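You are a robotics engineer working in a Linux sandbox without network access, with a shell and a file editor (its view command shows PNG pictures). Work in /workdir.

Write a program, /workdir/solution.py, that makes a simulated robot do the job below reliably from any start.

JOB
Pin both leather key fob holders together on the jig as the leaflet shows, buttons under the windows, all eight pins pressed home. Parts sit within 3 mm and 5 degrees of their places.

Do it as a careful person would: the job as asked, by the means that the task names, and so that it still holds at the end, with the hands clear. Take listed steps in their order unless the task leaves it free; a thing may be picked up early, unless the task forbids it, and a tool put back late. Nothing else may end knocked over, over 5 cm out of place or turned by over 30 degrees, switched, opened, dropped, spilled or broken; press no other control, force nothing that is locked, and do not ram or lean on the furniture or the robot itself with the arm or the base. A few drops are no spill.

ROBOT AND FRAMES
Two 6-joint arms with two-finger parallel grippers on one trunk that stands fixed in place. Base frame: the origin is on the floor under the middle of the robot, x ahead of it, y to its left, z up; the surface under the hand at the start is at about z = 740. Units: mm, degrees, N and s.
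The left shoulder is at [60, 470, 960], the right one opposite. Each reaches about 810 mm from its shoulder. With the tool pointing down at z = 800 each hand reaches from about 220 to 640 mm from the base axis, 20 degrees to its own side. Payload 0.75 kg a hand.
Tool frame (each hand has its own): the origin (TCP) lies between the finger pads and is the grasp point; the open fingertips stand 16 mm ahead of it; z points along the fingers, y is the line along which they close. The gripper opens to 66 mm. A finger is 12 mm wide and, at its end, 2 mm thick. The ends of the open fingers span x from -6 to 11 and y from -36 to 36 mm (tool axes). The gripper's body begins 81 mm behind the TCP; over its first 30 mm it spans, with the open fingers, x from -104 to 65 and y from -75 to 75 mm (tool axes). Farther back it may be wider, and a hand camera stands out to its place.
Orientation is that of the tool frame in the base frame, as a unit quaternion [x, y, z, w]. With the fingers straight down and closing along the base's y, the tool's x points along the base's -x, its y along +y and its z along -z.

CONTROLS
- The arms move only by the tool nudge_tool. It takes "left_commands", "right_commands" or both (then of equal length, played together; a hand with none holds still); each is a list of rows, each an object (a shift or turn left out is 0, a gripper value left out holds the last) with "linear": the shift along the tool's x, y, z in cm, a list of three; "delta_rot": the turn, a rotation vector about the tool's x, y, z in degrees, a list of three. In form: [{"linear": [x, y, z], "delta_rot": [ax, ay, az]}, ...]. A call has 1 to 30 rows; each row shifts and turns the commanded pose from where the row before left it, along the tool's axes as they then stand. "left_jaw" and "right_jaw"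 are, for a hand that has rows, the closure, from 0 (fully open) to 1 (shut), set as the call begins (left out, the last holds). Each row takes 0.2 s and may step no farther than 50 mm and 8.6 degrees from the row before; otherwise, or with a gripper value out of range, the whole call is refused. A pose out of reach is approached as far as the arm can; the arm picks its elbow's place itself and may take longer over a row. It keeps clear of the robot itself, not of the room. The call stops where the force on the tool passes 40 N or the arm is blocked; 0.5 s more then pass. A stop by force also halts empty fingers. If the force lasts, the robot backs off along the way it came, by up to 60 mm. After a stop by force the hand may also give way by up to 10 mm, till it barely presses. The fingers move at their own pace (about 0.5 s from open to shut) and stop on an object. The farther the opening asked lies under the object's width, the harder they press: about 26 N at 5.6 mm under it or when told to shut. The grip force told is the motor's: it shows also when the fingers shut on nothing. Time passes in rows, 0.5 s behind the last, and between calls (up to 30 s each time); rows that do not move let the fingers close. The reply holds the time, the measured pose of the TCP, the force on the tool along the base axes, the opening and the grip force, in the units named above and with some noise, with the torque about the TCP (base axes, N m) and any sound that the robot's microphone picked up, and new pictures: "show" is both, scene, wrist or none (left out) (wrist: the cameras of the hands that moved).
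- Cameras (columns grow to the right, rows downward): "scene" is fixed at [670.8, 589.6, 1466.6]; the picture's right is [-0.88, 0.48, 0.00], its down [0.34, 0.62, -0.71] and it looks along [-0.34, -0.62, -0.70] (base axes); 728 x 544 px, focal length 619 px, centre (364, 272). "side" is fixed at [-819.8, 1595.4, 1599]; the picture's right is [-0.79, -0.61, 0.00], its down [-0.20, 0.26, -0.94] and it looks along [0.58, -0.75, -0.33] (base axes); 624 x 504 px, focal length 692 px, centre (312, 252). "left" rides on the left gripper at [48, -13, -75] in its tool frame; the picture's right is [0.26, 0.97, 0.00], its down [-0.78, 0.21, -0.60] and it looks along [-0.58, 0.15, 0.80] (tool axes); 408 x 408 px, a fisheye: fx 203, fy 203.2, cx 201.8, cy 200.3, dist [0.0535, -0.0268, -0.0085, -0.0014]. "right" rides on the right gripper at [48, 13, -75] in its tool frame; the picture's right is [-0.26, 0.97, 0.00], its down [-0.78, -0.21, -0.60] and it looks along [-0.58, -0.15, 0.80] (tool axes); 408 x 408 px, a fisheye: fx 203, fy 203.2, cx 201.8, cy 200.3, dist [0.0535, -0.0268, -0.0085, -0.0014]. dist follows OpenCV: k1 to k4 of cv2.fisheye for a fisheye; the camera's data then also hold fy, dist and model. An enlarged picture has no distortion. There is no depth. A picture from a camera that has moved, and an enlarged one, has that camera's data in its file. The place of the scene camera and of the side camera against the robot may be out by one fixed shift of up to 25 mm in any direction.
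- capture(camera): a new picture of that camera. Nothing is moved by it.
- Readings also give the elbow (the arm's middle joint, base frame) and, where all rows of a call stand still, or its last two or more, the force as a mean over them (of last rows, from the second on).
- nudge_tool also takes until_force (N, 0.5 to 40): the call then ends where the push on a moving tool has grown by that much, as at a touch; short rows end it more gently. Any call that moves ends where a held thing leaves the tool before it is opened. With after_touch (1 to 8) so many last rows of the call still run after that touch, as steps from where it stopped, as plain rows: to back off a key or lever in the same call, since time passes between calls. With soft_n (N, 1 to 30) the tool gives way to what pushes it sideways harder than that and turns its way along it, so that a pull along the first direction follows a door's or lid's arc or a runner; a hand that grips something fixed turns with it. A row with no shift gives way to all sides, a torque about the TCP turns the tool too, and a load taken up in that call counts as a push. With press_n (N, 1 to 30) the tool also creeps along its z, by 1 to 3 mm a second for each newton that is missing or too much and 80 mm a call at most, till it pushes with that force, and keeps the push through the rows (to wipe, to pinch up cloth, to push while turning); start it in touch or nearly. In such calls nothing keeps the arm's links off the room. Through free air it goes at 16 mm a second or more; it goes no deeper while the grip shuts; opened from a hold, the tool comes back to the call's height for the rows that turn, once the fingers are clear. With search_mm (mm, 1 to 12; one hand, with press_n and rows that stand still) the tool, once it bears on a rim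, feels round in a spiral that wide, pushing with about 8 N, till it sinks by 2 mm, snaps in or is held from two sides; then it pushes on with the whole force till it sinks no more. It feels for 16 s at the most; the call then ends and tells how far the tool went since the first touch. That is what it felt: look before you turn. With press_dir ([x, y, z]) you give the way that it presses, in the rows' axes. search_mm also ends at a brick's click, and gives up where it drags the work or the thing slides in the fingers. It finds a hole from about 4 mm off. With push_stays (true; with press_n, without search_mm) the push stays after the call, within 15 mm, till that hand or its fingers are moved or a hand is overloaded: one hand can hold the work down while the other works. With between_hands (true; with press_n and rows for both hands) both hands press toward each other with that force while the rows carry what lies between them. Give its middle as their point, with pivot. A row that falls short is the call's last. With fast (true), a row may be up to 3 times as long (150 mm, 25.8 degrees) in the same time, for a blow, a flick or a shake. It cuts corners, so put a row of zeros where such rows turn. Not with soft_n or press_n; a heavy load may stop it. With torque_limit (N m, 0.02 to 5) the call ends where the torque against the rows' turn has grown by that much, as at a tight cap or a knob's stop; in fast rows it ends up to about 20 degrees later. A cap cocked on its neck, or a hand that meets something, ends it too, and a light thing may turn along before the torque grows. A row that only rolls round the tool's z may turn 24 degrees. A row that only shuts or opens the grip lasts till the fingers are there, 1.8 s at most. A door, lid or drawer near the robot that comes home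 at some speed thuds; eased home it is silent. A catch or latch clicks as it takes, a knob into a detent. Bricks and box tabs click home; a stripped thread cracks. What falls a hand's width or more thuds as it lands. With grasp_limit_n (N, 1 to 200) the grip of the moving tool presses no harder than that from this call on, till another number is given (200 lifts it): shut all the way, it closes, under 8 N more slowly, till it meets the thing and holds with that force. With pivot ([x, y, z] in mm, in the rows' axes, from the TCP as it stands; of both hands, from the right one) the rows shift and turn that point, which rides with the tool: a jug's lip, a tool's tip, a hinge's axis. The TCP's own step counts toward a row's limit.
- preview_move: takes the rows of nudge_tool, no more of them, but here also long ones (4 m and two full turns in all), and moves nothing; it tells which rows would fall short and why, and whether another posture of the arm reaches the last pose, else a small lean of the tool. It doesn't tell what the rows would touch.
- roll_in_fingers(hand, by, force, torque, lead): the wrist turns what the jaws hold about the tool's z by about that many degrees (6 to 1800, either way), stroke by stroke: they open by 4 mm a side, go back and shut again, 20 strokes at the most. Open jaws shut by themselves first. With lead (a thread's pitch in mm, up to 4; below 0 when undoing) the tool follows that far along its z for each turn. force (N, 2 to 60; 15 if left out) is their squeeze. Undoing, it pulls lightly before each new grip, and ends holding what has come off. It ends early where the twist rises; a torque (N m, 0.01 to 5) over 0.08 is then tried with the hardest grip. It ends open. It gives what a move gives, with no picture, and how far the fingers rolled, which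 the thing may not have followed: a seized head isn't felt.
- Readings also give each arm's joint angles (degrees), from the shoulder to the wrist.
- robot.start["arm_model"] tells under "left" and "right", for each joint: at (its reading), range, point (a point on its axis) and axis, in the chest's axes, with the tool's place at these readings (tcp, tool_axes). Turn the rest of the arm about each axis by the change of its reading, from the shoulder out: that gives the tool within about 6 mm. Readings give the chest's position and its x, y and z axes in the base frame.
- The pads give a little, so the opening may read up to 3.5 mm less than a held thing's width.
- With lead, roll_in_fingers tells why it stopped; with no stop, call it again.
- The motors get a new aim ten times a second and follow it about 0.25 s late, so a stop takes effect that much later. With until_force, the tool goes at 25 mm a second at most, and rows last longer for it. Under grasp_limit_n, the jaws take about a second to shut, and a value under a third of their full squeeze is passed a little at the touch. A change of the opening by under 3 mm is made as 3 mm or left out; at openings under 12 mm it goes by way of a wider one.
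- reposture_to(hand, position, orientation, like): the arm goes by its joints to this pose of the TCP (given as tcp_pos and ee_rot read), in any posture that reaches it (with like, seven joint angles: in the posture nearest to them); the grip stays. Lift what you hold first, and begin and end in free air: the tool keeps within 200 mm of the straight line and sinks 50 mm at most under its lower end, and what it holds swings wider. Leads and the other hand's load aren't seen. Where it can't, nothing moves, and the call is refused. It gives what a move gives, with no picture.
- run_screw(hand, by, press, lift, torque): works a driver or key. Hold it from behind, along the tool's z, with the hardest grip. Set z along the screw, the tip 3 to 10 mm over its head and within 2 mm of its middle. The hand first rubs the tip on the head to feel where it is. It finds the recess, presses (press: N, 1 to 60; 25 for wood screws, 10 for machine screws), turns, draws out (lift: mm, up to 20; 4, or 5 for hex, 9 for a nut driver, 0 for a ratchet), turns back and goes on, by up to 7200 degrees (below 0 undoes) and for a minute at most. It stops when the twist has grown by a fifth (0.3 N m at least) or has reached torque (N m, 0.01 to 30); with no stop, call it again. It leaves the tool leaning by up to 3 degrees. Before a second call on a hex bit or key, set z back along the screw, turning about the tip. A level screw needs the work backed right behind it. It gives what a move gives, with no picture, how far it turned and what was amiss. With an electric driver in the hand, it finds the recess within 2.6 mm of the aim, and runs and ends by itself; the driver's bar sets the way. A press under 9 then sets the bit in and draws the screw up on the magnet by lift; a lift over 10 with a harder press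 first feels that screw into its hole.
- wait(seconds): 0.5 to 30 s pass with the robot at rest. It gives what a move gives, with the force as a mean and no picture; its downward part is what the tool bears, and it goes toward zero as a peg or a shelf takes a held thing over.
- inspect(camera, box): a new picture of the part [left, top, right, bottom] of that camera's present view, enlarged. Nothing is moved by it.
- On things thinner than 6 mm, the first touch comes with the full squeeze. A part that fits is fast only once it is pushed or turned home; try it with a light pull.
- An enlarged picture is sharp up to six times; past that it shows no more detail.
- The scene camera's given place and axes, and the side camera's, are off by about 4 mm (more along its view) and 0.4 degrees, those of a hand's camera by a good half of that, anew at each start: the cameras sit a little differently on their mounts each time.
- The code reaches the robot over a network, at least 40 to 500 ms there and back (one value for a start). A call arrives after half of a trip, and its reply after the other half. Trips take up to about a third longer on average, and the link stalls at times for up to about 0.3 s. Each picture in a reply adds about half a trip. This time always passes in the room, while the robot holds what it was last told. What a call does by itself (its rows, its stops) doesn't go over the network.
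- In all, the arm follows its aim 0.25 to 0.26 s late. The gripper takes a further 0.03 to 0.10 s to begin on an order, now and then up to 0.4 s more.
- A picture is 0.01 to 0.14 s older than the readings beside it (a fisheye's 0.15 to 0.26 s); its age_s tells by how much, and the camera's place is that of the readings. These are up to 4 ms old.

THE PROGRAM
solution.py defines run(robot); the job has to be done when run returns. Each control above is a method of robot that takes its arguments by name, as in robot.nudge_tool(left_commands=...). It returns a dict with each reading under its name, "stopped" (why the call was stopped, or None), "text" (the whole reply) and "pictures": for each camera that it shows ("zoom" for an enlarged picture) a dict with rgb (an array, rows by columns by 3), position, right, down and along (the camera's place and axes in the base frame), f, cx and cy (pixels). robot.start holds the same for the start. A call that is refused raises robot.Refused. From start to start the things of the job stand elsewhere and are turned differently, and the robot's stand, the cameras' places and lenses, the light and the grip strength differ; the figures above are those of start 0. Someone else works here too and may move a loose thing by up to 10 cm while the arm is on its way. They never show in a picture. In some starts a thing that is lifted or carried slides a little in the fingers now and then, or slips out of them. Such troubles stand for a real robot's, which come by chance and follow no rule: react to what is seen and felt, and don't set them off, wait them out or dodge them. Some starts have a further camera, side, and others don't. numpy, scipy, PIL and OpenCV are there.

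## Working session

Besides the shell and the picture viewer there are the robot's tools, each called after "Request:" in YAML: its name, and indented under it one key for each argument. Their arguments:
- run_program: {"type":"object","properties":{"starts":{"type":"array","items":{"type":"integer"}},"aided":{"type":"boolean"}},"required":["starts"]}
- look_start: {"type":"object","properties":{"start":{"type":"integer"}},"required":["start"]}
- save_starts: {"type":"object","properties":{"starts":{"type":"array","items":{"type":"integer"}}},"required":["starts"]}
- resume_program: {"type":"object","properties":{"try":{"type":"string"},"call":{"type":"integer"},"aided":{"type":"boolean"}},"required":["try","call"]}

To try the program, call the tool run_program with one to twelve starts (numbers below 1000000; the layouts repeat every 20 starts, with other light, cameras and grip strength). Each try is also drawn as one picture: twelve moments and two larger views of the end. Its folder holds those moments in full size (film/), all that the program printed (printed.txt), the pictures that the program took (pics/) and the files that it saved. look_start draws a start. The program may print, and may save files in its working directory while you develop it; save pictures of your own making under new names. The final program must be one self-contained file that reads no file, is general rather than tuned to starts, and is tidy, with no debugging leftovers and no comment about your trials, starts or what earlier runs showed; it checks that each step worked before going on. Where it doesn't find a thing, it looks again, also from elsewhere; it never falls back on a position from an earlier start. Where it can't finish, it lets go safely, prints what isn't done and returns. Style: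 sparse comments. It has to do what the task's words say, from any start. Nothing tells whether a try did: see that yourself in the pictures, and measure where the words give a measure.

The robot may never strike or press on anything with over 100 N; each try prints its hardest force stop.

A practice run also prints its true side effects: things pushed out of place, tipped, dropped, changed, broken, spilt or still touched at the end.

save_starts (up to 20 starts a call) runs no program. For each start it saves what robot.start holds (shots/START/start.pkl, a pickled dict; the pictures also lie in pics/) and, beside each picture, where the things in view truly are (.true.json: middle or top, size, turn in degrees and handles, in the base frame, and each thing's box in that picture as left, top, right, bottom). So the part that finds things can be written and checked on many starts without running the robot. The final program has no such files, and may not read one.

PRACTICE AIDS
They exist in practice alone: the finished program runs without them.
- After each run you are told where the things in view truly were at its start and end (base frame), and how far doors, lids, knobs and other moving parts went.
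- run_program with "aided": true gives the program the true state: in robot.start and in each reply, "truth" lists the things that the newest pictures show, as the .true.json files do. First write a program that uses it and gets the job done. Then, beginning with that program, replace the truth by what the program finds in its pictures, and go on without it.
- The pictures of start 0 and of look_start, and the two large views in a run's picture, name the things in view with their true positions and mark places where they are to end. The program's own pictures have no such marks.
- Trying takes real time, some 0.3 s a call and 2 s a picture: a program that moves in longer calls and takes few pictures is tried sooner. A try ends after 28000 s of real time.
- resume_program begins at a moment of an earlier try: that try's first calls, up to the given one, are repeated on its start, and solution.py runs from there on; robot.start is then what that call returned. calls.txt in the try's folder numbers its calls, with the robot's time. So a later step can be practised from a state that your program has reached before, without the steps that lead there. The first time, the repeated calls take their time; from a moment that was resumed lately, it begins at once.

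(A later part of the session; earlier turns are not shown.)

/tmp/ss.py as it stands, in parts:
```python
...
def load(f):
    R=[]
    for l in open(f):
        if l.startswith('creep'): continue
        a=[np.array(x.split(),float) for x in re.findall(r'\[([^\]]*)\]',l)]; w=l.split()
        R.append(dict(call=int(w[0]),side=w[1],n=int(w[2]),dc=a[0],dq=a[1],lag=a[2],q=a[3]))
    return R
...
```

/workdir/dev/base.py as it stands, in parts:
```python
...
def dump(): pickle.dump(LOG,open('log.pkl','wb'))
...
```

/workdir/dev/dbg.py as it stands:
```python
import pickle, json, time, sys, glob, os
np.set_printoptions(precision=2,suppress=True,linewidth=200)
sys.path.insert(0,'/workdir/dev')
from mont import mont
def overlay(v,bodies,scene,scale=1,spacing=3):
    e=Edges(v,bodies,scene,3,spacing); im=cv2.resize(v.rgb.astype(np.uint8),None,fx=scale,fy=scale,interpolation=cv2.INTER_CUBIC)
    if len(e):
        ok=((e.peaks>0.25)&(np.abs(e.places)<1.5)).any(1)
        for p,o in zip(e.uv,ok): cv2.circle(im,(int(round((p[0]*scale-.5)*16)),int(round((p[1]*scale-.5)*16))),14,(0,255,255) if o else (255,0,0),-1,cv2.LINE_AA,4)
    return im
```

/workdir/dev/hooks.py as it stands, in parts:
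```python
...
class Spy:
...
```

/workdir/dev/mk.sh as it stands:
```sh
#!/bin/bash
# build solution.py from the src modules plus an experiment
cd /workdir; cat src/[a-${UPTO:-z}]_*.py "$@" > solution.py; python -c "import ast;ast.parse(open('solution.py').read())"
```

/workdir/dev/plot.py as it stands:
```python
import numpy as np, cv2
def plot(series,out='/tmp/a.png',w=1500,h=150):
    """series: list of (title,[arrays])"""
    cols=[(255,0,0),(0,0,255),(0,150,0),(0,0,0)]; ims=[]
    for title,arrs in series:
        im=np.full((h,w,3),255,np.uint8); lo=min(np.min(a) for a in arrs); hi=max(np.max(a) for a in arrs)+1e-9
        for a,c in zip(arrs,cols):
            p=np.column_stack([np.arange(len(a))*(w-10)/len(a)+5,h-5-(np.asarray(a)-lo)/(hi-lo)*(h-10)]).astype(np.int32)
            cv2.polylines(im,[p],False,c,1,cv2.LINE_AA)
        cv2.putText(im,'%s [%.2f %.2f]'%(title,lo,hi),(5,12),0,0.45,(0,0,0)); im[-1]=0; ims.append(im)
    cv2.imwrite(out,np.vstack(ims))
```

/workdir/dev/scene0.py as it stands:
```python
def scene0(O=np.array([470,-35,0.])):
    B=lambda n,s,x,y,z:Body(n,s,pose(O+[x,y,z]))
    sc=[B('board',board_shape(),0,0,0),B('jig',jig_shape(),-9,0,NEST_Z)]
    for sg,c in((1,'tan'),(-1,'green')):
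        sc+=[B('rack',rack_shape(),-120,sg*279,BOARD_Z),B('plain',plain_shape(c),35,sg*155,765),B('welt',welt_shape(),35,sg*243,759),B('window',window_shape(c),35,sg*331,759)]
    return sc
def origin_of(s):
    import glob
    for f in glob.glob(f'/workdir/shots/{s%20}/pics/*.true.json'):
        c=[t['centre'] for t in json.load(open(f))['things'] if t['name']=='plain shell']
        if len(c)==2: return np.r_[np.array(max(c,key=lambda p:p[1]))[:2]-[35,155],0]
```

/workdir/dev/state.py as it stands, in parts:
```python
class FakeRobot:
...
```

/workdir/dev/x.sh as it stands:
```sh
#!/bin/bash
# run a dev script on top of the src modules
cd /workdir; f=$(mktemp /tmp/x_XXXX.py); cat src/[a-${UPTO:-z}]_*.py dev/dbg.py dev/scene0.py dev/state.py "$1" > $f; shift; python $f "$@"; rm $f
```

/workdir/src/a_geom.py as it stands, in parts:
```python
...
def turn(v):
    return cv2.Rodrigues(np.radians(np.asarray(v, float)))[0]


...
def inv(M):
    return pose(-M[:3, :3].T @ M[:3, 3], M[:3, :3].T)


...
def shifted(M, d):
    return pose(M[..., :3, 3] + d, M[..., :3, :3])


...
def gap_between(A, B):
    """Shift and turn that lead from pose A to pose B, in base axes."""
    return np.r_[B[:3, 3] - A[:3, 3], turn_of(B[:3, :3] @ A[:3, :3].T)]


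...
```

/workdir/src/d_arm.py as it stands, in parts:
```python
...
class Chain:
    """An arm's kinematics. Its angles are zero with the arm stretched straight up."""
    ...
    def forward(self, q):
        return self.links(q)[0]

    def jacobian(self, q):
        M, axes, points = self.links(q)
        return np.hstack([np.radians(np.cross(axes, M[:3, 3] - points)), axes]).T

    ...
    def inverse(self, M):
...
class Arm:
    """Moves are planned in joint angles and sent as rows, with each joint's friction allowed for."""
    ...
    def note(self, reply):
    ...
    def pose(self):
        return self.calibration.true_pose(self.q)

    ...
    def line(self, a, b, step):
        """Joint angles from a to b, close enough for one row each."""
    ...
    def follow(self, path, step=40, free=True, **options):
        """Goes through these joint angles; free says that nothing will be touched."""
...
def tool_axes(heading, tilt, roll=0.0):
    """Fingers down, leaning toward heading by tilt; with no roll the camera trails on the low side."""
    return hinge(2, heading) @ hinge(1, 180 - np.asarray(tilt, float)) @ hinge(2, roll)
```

View /tmp/a.png

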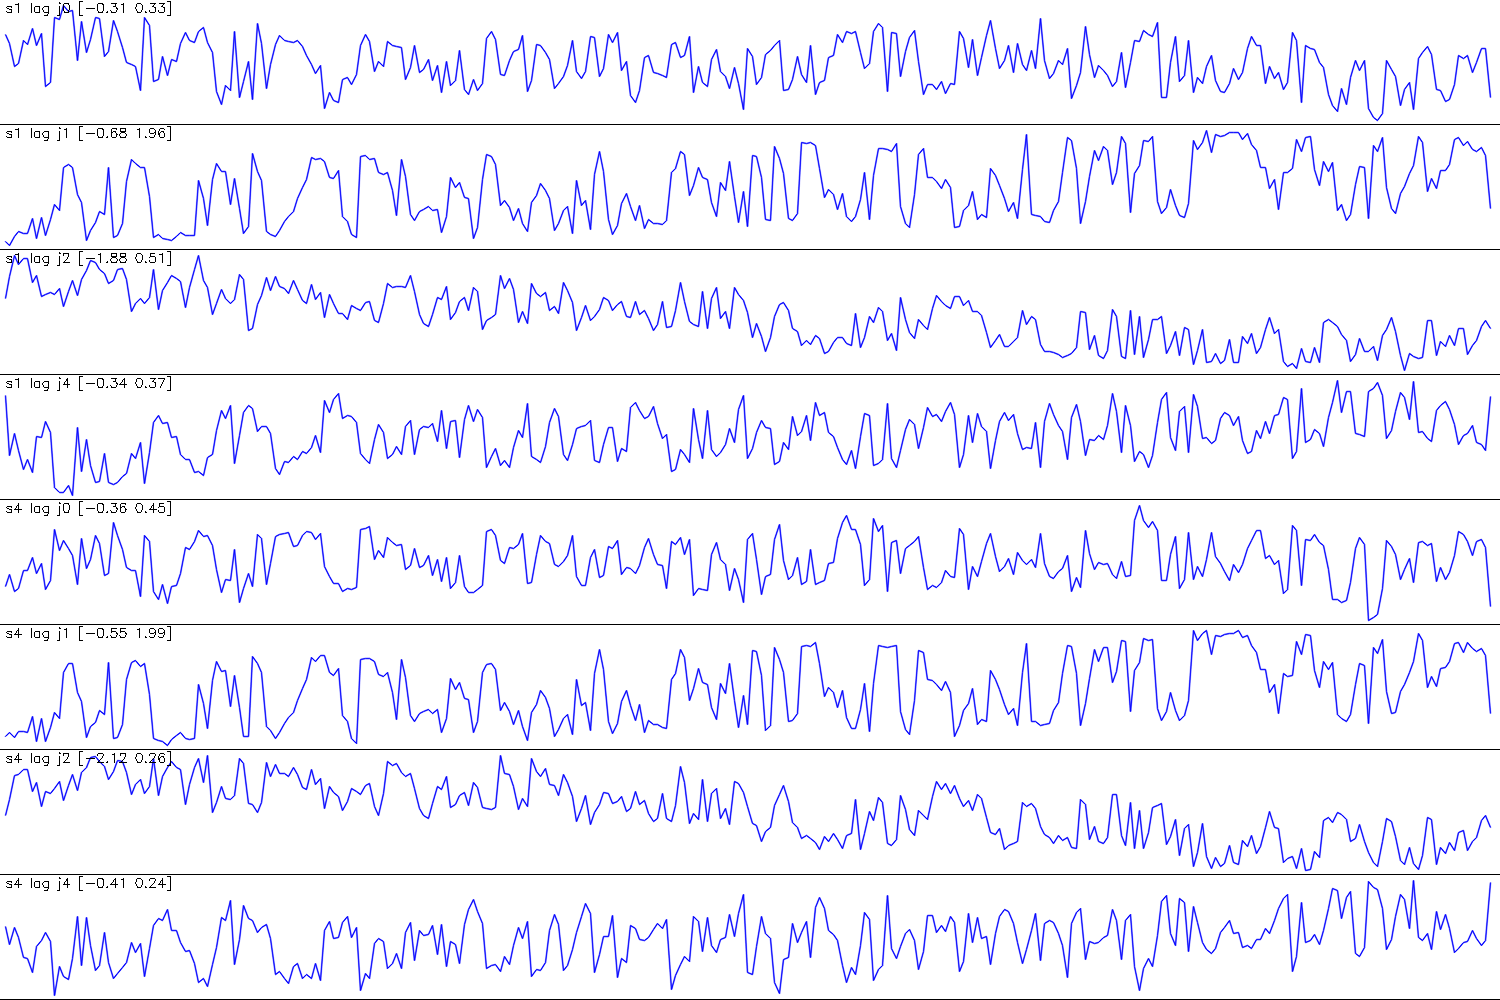

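```bash
cd /workdir && cat > /tmp/p.py <<'E'
from scipy.optimize import least_squares
from plot import plot
def score(c,q,js=(0,1,2,4)):
    out=[]
    for j in js:
        def f(x):
            pull=c[1:,j]+x[0]-q[:-1,j]; return pull-0.95*np.clip(pull,-x[1],x[1])-np.diff(q[:,j])
        r=least_squares(f,[np.mean(q[:,j]-c[:,j]),0.2]); out.append(r.fun.std())
    return np.array(out).round(3)*100
S=[]
for s in (1,4):
    L=pickle.load(open(f'runs/024_start{s}/log.pkl','rb')); ch=Chain(FakeRobot(s).start,'left')
    c,q=(np.array([l[k] for l in L]) for k in (1,2)); M=ch.forward(c); R=M[0,:3,:3]
    d=np.diff(M[:,:3,3],axis=0); n=(np.linalg.norm(d,axis=1)/2.5).astype(int)+1; rows=d@R/n[:,None]
    def cmd(rows): return ch.inverse(shifted(M[0],np.vstack([np.zeros(3),np.cumsum(rows*n[:,None],0)@R.T])))
    print('plain',score(c,q))
    for u in (0.05,0.1,0.2,0.25,0.5):
        print(u,'round',score(cmd(np.round(rows/u)*u),q),'trunc',score(cmd(np.trunc(rows/u)*u),q),'floor',score(cmd(np.floor(rows/u)*u),q))
    for u in (0.1,0.2,0.3,0.5): print(u,'dead',score(cmd(rows*(np.abs(rows)>u)),q),score(cmd(rows*(np.linalg.norm(rows,axis=1)>2*u)[:,None]),q))
    lag=np.array([gap_between(ch.forward(a),ch.forward(b)) for a,b in zip(c,q)]); k=np.ones(25)/25
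    S+=[('s%d %d'%(s,j),[np.convolve(lag[:,j],k,'valid')]) for j in range(6)]
plot(S,h=80)
E
dev/x.sh /tmp/p.py
```

```text
plain [ 5.3 12.8 24.8  6.4]
0.05 round [ 6.1 15.8 28.2  5.9] trunc [ 5.6  8.5 18.8  5.8] floor [ 6.2 36.4 52.1 11.9]
0.1 round [3.8 4.8 8.8 4.2] trunc [ 8.4 14.4 30.8  8.3] floor [ 9.6 39.5 60.6 15.5]
0.2 round [11.5 11.3 25.7  8.5] trunc [13.6 26.2 36.1 13.2] floor [11.2 46.2 77.8 19.3]
0.25 round [10.6 27.7 29.3  8.3] trunc [12.2 15.8 36.1 10.7] floor [16.7 47.3 86.1 21.5]
0.5 round [15.9 17.6 31.6 15.3] trunc [17.1 22.4 46.5 17.1] floor [ 18.5  50.  133.4  54.1]
0.1 dead [ 6.1 11.4 22.5  6.1] [ 5.3 12.8 24.8  6.4]
0.2 dead [10.8 10.2 17.6  9.1] [ 5.2 12.  23.9  6.2]
0.3 dead [11.8 20.8 29.  10.6] [ 5.5 14.3 27.4  7. ]
0.5 dead [17.5 28.1 42.1 16.1] [11.1  9.6 19.4 10.3]
plain [ 4.7 11.4 24.2  5.8]
0.05 round [ 5.5 12.5 26.1  5. ] trunc [ 5.   7.7 18.6  5.8] floor [ 5.1 36.7 48.6 11.9]
0.1 round [3.6 4.5 8.2 4.1] trunc [ 7.2 12.8 30.1  8.1] floor [ 7.7 39.8 57.7 15.2]
0.2 round [10.8  8.9 28.4  8. ] trunc [13.1 21.1 33.1 13.7] floor [11.8 45.7 75.3 18.6]
0.25 round [ 7.4 25.4 29.2  6.2] trunc [11.2 20.  37.5  9.7] floor [15.1 48.1 84.4 20.7]
0.5 round [14.  19.5 31.  14.7] trunc [14.6 26.4 44.7 15.6] floor [ 16.6  50.9 133.   54.3]
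0.1 dead [ 5.9 10.5 22.9  5.4] [ 4.7 11.4 24.2  5.8]
0.2 dead [ 9.3 10.2 20.3  7.5] [ 4.6 10.7 23.6  5.6]
0.3 dead [11.1 20.2 27.9 10.2] [ 4.5 13.  26.7  6.3]
0.5 dead [16.2 28.3 40.2 15.3] [ 8.  10.  19.1  8.4]
```

View /tmp/a.png

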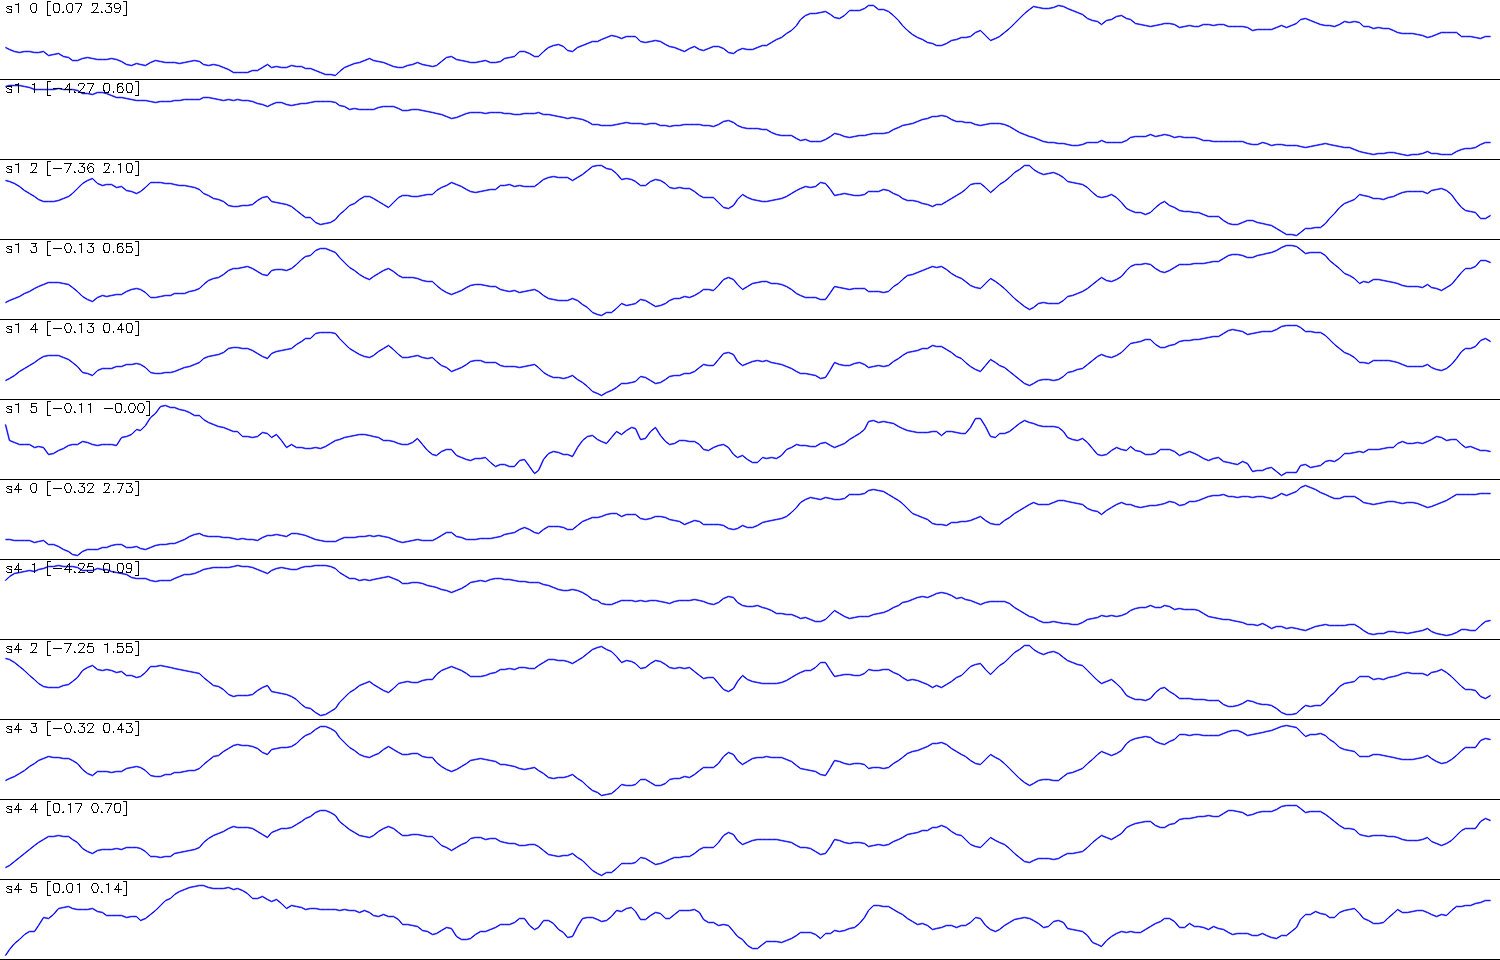

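```bash
cd /workdir && cat > dev/e_id.py <<'E'
def run(robot):
    r=Spy(robot); arm=Arm(r,'left'); log=[]; rng=np.random.default_rng(1)
    Arm(r,'right').follow([Chain(robot.start,'right').inverse(pose([340,-470,1040],tool_axes(0,10,90)))])
    q0=arm.chain.inverse(pose([461,21,980],tool_axes(0,25,180)))
    arm.follow([q0]); q0=arm.chain.inverse(pose([461,21,900],tool_axes(0,25,180))); arm.follow([q0])
    log.append((np.zeros(3),arm.chain.forward(arm.command),arm.q.copy())); tot=np.zeros(3)
    for k in range(260):
        w=rng.choice([0.1,0.4,1.0,2.0]); v=np.clip(w*(rng.normal(0,1,3)-0.2*tot),-4.5,4.5); tot+=v
        arm.note(r.nudge_tool(left_commands=[dict(linear=[0,0,0],delta_rot=v.tolist()),dict(linear=[0,0,0])])); log.append((v,None,arm.q.copy()))
    pickle.dump(log,open('log.pkl','wb'))
E
dev/mk.sh dev/hooks.py dev/e_id.py
cat > /tmp/p.py <<'E'
from scipy.optimize import least_squares
from plot import plot
def score(c,q,js=range(6)):
    out=[]
    for j in js:
        def f(x):
            pull=c[1:,j]+x[0]-q[:-1,j]; return pull-0.95*np.clip(pull,-x[1],x[1])-np.diff(q[:,j])
        r=least_squares(f,[np.mean(q[:,j]-c[:,j]),0.2]); out.append(r.fun.std())
    return np.array(out).round(3)*100
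L=pickle.load(open(glob.glob('runs/025_start*/log.pkl')[0],'rb')); ch=Chain(FakeRobot(1).start,'left')
V=np.array([l[0] for l in L[1:]]); q=np.array([l[2] for l in L])
def cmd(V):
    M=[L[0][1]]
    for v in V: M.append(M[-1]@pose(R=turn(v)))
    return ch.inverse(np.array(M))
print('plain',score(cmd(V),q))
for u in (0.01,0.05,0.0573,0.1,0.1146,0.2,0.25,0.5,0.573,1,1.146):
    print(u,'round',score(cmd(np.round(V/u)*u),q),'trunc',score(cmd(np.trunc(V/u)*u),q))
c=cmd(V); lag=np.array([gap_between(ch.forward(a),ch.forward(b)) for a,b in zip(c,q)])
plot([(str(j),[lag[:,j]]) for j in range(6)],h=100)
E
```

```text
(no output)
```

Request:
run_program:
  starts: [1]
  aided: true

```text
start 1: the program ran to its end; ended at 305 s after 263 calls; force stops 0; side effects: none; picture: runs/025_start1/film.png
truly, at the start (base frame, mm): plain shell middle [505.0, 120.0, 763.0], turned 0.0 degrees; car remote middle [407.0, 118.0, 761.0], turned 128.0 degrees; ring welt middle [488.0, 208.0, 761.0], turned 0.0 degrees; window shell middle [505.0, 296.0, 765.0], turned 0.0 degrees; plain shell middle [505.0, -190.0, 763.0], turned 0.0 degrees; car remote middle [370.0, -185.0, 761.0], turned 0.0 degrees; ring welt middle [489.0, -278.0, 761.0], turned 0.0 degrees; window shell middle [505.0, -366.0, 765.0], turned 0.0 degrees; stitching pin middle [325.0, -29.0, 758.0], turned 43.0 degrees; stitching pin middle [295.0, -31.0, 746.0], turned 76.0 degrees; stitching pin middle [377.0, 297.0, 758.0], turned -39.0 degrees; stitching pin middle [321.0, 257.0, 758.0], turned -34.0 degrees; stitching pin middle [350.0, -106.0, 758.0], turned 59.0 degrees; stitching pin middle [347.0, -221.0, 758.0], turned 72.0 degrees; stitching pin middle [377.0, -224.0,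 758.0], turned 66.0 degrees; stitching pin middle [295.0, -311.0, 750.0], turned -36.0 degrees
truly, at the end (base frame, mm): plain shell middle [505.0, 120.0, 763.0], turned 0.0 degrees; car remote middle [407.0, 118.0, 761.0], turned 128.0 degrees; ring welt middle [488.0, 208.0, 761.0], turned 0.0 degrees; window shell middle [505.0, 296.0, 765.0], turned 0.0 degrees; plain shell middle [505.0, -190.0, 763.0], turned 0.0 degrees; car remote middle [370.0, -185.0, 761.0], turned 0.0 degrees; ring welt middle [489.0, -278.0, 761.0], turned 0.0 degrees; window shell middle [505.0, -366.0, 765.0], turned 0.0 degrees; stitching pin middle [325.0, -29.0, 758.0], turned 43.0 degrees; stitching pin middle [295.0, -31.0, 746.0], turned 76.0 degrees; stitching pin middle [377.0, 297.0, 758.0], turned -39.0 degrees; stitching pin middle [321.0, 257.0, 758.0], turned -34.0 degrees; stitching pin middle [350.0, -106.0, 758.0], turned 59.0 degrees; stitching pin middle [347.0, -221.0, 758.0], turned 72.0 degrees; stitching pin middle [377.0, -224.0, 758.0], turned 66.0 degrees; stitching pin middle [295.0, -311.0, 750.0], turned -36.0 degrees
```

```bash
cd /workdir && dev/x.sh /tmp/p.py
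```

```text
plain [ 5.5  9.7 25.5 13.3 24.2 16.6]
0.01 round [ 5.5  9.5 24.7 13.1 23.2 16.6] trunc [ 5.7  9.4 24.5 14.1 23.2 17.1]
0.05 round [ 5.7  9.9 25.9 14.1 24.9 18.4] trunc [ 8.5 13.2 32.3 24.6 35.8 21.8]
0.0573 round [ 8.1 10.4 27.8 24.4 28.1 23. ] trunc [ 6.9 11.2 29.6 19.7 30.3 21.3]
0.1 round [ 5.9 13.2 38.  18.4 37.9 26.1] trunc [12.2 26.2 66.8 34.1 79.1 31.6]
0.1146 round [ 6.7 22.1 63.1 25.1 67.1 25.7] trunc [ 8.5 26.2 66.6 23.8 75.6 41.9]
0.2 round [ 7.5 26.3 79.5 36.2 89.3 46.9] trunc [22.  25.9 59.1 75.4 71.7 73.3]
0.25 round [10.4 21.4 57.5 32.1 67.9 30.8] trunc [14.5 28.4 79.8 60.8 88.6 72.9]
0.5 round [19.  20.7 58.3 72.3 64.7 62. ] trunc [ 16.5  52.4 142.9  64.8 155.7  96.3]
0.573 round [ 23.8  26.8  77.4  90.9  84.3 114.1] trunc [ 29.5  41.7 106.1 106.9 121.  107.5]
1 round [ 27.7  51.5 143.5  94.9 160.2 134.5] trunc [ 30.   64.  177.1  99.9 193.2 140.1]
1.146 round [ 28.6  52.1 146.5  97.7 164.6 126.4] trunc [ 36.5  63.4 175.4 130.3 193.1 138.9]
```

```bash
cd /workdir && cat >> /tmp/p.py <<'E'
print()
for u in (0.05,0.1,0.2,0.3,0.5): print('dead',u,score(cmd(V*(np.linalg.norm(V,axis=1)>u)[:,None]),q),score(cmd(V*(np.abs(V)>u)),q))
for o in ('xyz','XYZ'): print(o,score(cmd(np.degrees(Rotation.from_euler(o,V,degrees=True).as_rotvec())),q))
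E
dev/x.sh /tmp/p.py | tail -7
```

```text
dead 0.05 [ 5.5  9.6 25.2 13.3 23.9 16.6] [ 5.8  9.6 25.2 14.3 24.1 19.5]
dead 0.1 [ 6.   9.4 25.4 15.9 24.3 16.8] [ 7.2 20.8 56.4 18.7 64.8 28.4]
dead 0.2 [10.8 14.3 34.8 36.5 38.9 29.3] [14.4 17.  40.6 48.8 46.4 61.4]
dead 0.3 [13.4 20.7 49.6 42.9 57.3 35.6] [13.4 23.6 60.5 50.  67.5 58.6]
dead 0.5 [14.  22.9 64.7 56.8 68.2 54.6] [13.6 26.5 75.4 50.4 84.2 84.6]
xyz [ 5.9 10.2 26.9 15.3 27.7 18. ]
XYZ [ 6.  11.8 31.8 15.5 31.8 17.6]
```

View /tmp/a.png

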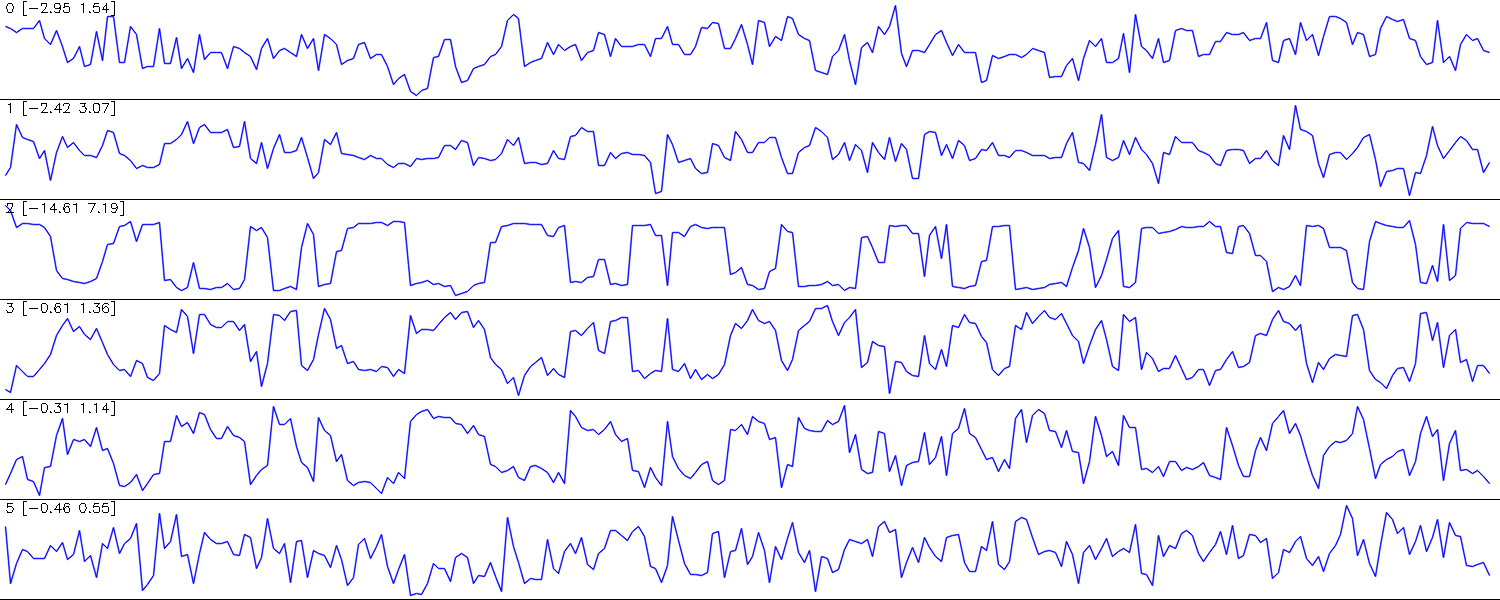

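```bash
cd /workdir && cat > /tmp/p.py <<'E'
im=np.full((800,1600,3),255,np.uint8); sc=[400,110,200,300,400,300]; D={}
for row,s in enumerate((1,4)):
    L=pickle.load(open(f'runs/024_start{s}/log.pkl','rb')); ch=Chain(FakeRobot(s).start,'left')
    c,q=(np.array([l[k] for l in L]) for k in (1,2)); M=ch.forward(c); R=M[0,:3,:3]
    d=np.diff(M[:,:3,3],axis=0); n=(np.linalg.norm(d,axis=1)/2.5).astype(int)+1; rows=np.round(d@R/n[:,None],1)
    c=ch.inverse(shifted(M[0],np.vstack([np.zeros(3),np.cumsum(rows*n[:,None],0)@R.T]))); D[s]=c,q,n,np.array([l[4] for l in L])
    for col,j in enumerate((0,1,2,4)):
        lag=q[:,j]-c[:,j]; mid=(np.percentile(lag,97)+np.percentile(lag,3))/2; x,y=col*400,row*400
        cv2.line(im,(x,y+200),(x+400,y+200),(200,200,200)); cv2.line(im,(x+200,y),(x+200,y+400),(200,200,200)); cv2.line(im,(x,y+400),(x+400,y),(200,200,200)); cv2.rectangle(im,(x,y),(x+400,y+400),(0,0,0)); cv2.putText(im,'j%d +-%.2f mid %.2f'%(j,200/sc[j],mid),(x+5,y+20),0,.6,(0,0,0))
        for p,d,dc in zip(c[1:,j]+mid-q[:-1,j],np.diff(q[:,j]),np.diff(c[:,j])):
            if abs(p*sc[j])<195 and abs(d*sc[j])<195: cv2.circle(im,(int(x+200+p*sc[j]),int(y+200-d*sc[j])),2,(255,0,0) if dc*p>0 else (0,0,255),-1)
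cv2.imwrite('/tmp/a.png',im); pickle.dump(D,open('/tmp/D.pkl','wb'))
E
dev/x.sh /tmp/p.py
```

```text
(no output)
```

View /tmp/a.png

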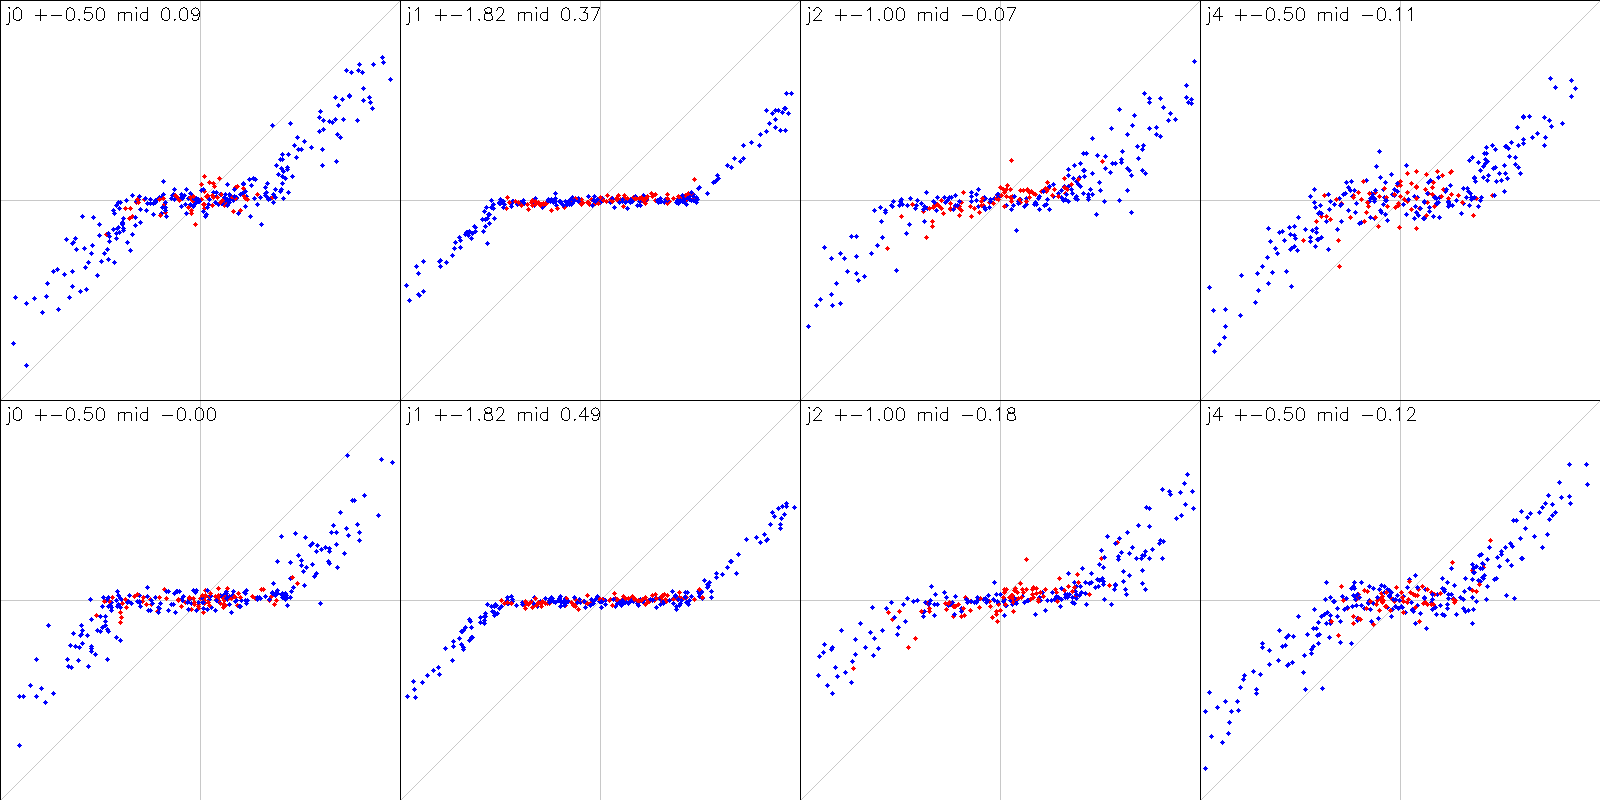

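```bash
cd /workdir && cat > /tmp/p.py <<'E'
from scipy.optimize import least_squares,minimize
D=pickle.load(open('/tmp/D.pkl','rb'))
for s in (1,4):
    c,q,n,F=D[s]; ch=Chain(FakeRobot(s).start,'left'); M=ch.forward(c); p=M[:,:3,3]; Ji=np.linalg.inv(ch.jacobian(c[0]))[:,:3]
    for j in (0,2):
        def f(x):
            pull=c[1:,j]+x[0]-q[:-1,j]; return pull-0.95*np.clip(pull,-x[1],x[1])-np.diff(q[:,j])
        r=least_squares(f,[np.mean(q[:,j]-c[:,j]),0.2]); mv=np.abs(c[1:,j]+r.x[0]-q[:-1,j])>r.x[1]; e=r.fun[mv]
        print(s,j,r.x,mv.sum(),e.std().round(3),'stuck',r.fun[~mv].std().round(3),Ji[j])
        for name,X in (('base',p[1:][mv]),('tool',p[1:][mv]@M[0,:3,:3]),('joint',c[1:][mv][:,:3])):
          for a in range(3):
            us=np.geomspace(0.3,3,600) if name!='joint' else np.geomspace(0.03,1,2000); amp=np.array([abs(np.mean(e*np.exp(2j*np.pi*X[:,a]/u))) for u in us])/e.std()*np.sqrt(len(e))
            print('   ',name,a,'%.3f %.1f'%(us[amp.argmax()],amp.max()),end='')
          print()
E
dev/x.sh /tmp/p.py
```

```text
1 0 [0.09 0.15] 183 0.047 stuck 0.021 [0.1  0.07 0.  ]
    base 0 0.472 2.3    base 1 0.723 2.8    base 2 1.936 2.5
    tool 0 0.447 2.6    tool 1 0.844 1.9    tool 2 0.623 2.3
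    joint 0 0.132 2.9    joint 1 0.046 2.4    joint 2 0.043 2.4
1 2 [-0.06  0.43] 158 0.118 stuck 0.048 [-0.16  0.25 -0.02]
    base 0 0.317 2.2    base 1 0.504 2.3    base 2 2.663 2.7
    tool 0 0.388 2.3    tool 1 0.707 2.0    tool 2 0.652 2.0
    joint 0 0.033 2.6    joint 1 0.054 2.3    joint 2 0.171 2.1
4 0 [-0.   0.2] 153 0.05 stuck 0.018 [ 0.1   0.07 -0.  ]
    base 0 0.712 2.9    base 1 1.653 2.2    base 2 0.577 2.3
    tool 0 1.799 2.1    tool 1 0.410 2.1    tool 2 0.334 2.3
    joint 0 0.099 2.4    joint 1 0.086 2.1    joint 2 0.057 2.1
4 2 [-0.15  0.5 ] 148 0.11 stuck 0.049 [-0.16  0.25 -0.02]
    base 0 0.393 2.6    base 1 2.954 2.0    base 2 0.311 2.5
    tool 0 0.314 2.6    tool 1 0.680 2.1    tool 2 0.943 2.6
    joint 0 0.042 2.7    joint 1 0.098 2.4    joint 2 0.095 2.4
```

```bash
cd /workdir && cat > /tmp/p.py <<'E'
from scipy.optimize import least_squares,minimize
D=pickle.load(open('/tmp/D.pkl','rb')); E={}
for s in (1,4):
    c,q,n,F=D[s]
    for j in (0,1,2,4):
        def f(x):
            pull=c[1:,j]+x[0]-q[:-1,j]; return pull-0.95*np.clip(pull,-x[1],x[1])-np.diff(q[:,j])
        r=least_squares(f,[np.mean(q[:,j]-c[:,j]),0.2]); pull=c[1:,j]+r.x[0]-q[:-1,j]; mv=np.abs(pull)>r.x[1]; E[s,j]=r.fun,mv,pull
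        e=r.fun; both=mv[1:]&mv[:-1]
        dc=np.diff(c,axis=0); dq=np.diff(q,axis=0)
        X=np.column_stack([dc[:,j],np.sign(pull),np.sign(pull)*n,dc[:,j]/n,np.r_[0,dc[:-1,j]],np.r_[0,dq[:-1,j]],c[1:,j]-c[:,j].mean(),np.arange(len(e))/300,np.ones(len(e))])
        w=np.linalg.lstsq(X[mv],e[mv],rcond=None)[0]
        print(s,j,'auto %.2f'%np.corrcoef(e[1:][both],e[:-1][both])[0,1],'reg',w,(e[mv]).std().round(3),(e-X@w)[mv].std().round(3))
for j in (0,1,2,4):
    m=E[1,j][1]&E[4,j][1]; print(j,'between starts %.2f'%np.corrcoef(E[1,j][0][m],E[4,j][0][m])[0,1])
for s in (1,4):
  for a,b in ((0,2),(1,2),(2,4),(0,4)):
    m=E[s,a][1]&E[s,b][1]; print(s,a,b,'%.2f'%np.corrcoef(E[s,a][0][m],E[s,b][0][m])[0,1],end='; ')
E
dev/x.sh /tmp/p.py
```

```text
1 0 auto 0.12 reg [ 0.1   0.03 -0.01 -0.29 -0.04  0.01  0.    0.01 -0.01] 0.047 0.045
1 1 auto 0.11 reg [ 0.07  0.02 -0.02 -0.07  0.01 -0.02  0.01 -0.03  0.01] 0.077 0.072
1 2 auto 0.19 reg [-0.    0.01 -0.01  0.03  0.04 -0.12  0.    0.01 -0.  ] 0.118 0.109
1 4 auto 0.24 reg [ 0.05  0.02 -0.01 -0.16 -0.01 -0.01  0.   -0.01  0.  ] 0.046 0.045
4 0 auto 0.32 reg [ 0.09  0.   -0.   -0.2   0.01 -0.01 -0.02  0.   -0.  ] 0.05 0.048
4 1 auto 0.15 reg [ 0.04  0.02 -0.01 -0.14 -0.    0.   -0.   -0.02  0.01] 0.067 0.066
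4 2 auto 0.03 reg [ 0.06 -0.01 -0.01 -0.01 -0.01  0.01  0.01  0.01 -0.  ] 0.11 0.106
4 4 auto 0.14 reg [ 0.12 -0.   -0.   -0.19  0.07 -0.09 -0.01 -0.02  0.01] 0.049 0.045
0 between starts -0.00
1 between starts 0.08
2 between starts 0.01
4 between starts 0.08
1 0 2 0.11; 1 1 2 -0.74; 1 2 4 -0.27; 1 0 4 -0.70; 4 0 2 0.05; 4 1 2 -0.59; 4 2 4 -0.17; 4 0 4 -0.72; 
```

```bash
cd /workdir && cat >> /tmp/p.py <<'E'
print()
for s in (1,4):
    c,q,n,F=D[s]; ch=Chain(FakeRobot(s).start,'left'); p=ch.forward(c)[1:,:3,3]
    for j in (0,1,2):
        e,mv,_=E[s,j]; e=e[mv]-e[mv].mean(); X=p[mv]
        k=np.mgrid[-2.2:2.2:.01,0:2.2:.01].reshape(2,-1); amp=np.abs(np.exp(2j*np.pi*(X[:,:2]@k)).T@e)/e.std()/np.sqrt(len(e))
        kz=np.arange(.2,2.2,.003); az=np.abs(np.exp(2j*np.pi*np.outer(kz,X[:,2]))@e)/e.std()/np.sqrt(len(e))
        print(s,j,'xy',k[:,amp.argmax()],amp.max().round(1),'z',kz[az.argmax()].round(2),az.max().round(1),'hist',np.histogram(e/e.std(),np.arange(-3,3.1,.5))[0])
E
dev/x.sh /tmp/p.py | tail -6
```

```text
1 0 xy [0.8  0.49] 3.1 z 0.52 2.5 hist [ 0  4  7 15 29 38 33 28 14 10  2  2]
1 1 xy [0.01 1.99] 3.0 z 0.73 2.1 hist [ 0  4  2  9  6 27 19 13 10  2  1  0]
1 2 xy [-1.32  0.67] 3.4 z 0.37 2.7 hist [ 0  5 10 10 23 25 37 26 13  6  1  1]
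4 0 xy [0.45 1.67] 3.8 z 1.73 2.3 hist [ 2  3  4  9 24 29 37 24 11  5  4  0]
4 1 xy [-0.98  2.18] 2.9 z 0.95 2.2 hist [ 0  0  8 10 19 13 18 15 11  5  0  1]
4 2 xy [1.8  0.59] 3.0 z 0.97 2.0 hist [ 0  4  4 20 20 21 27 28 13  8  3  0]
```

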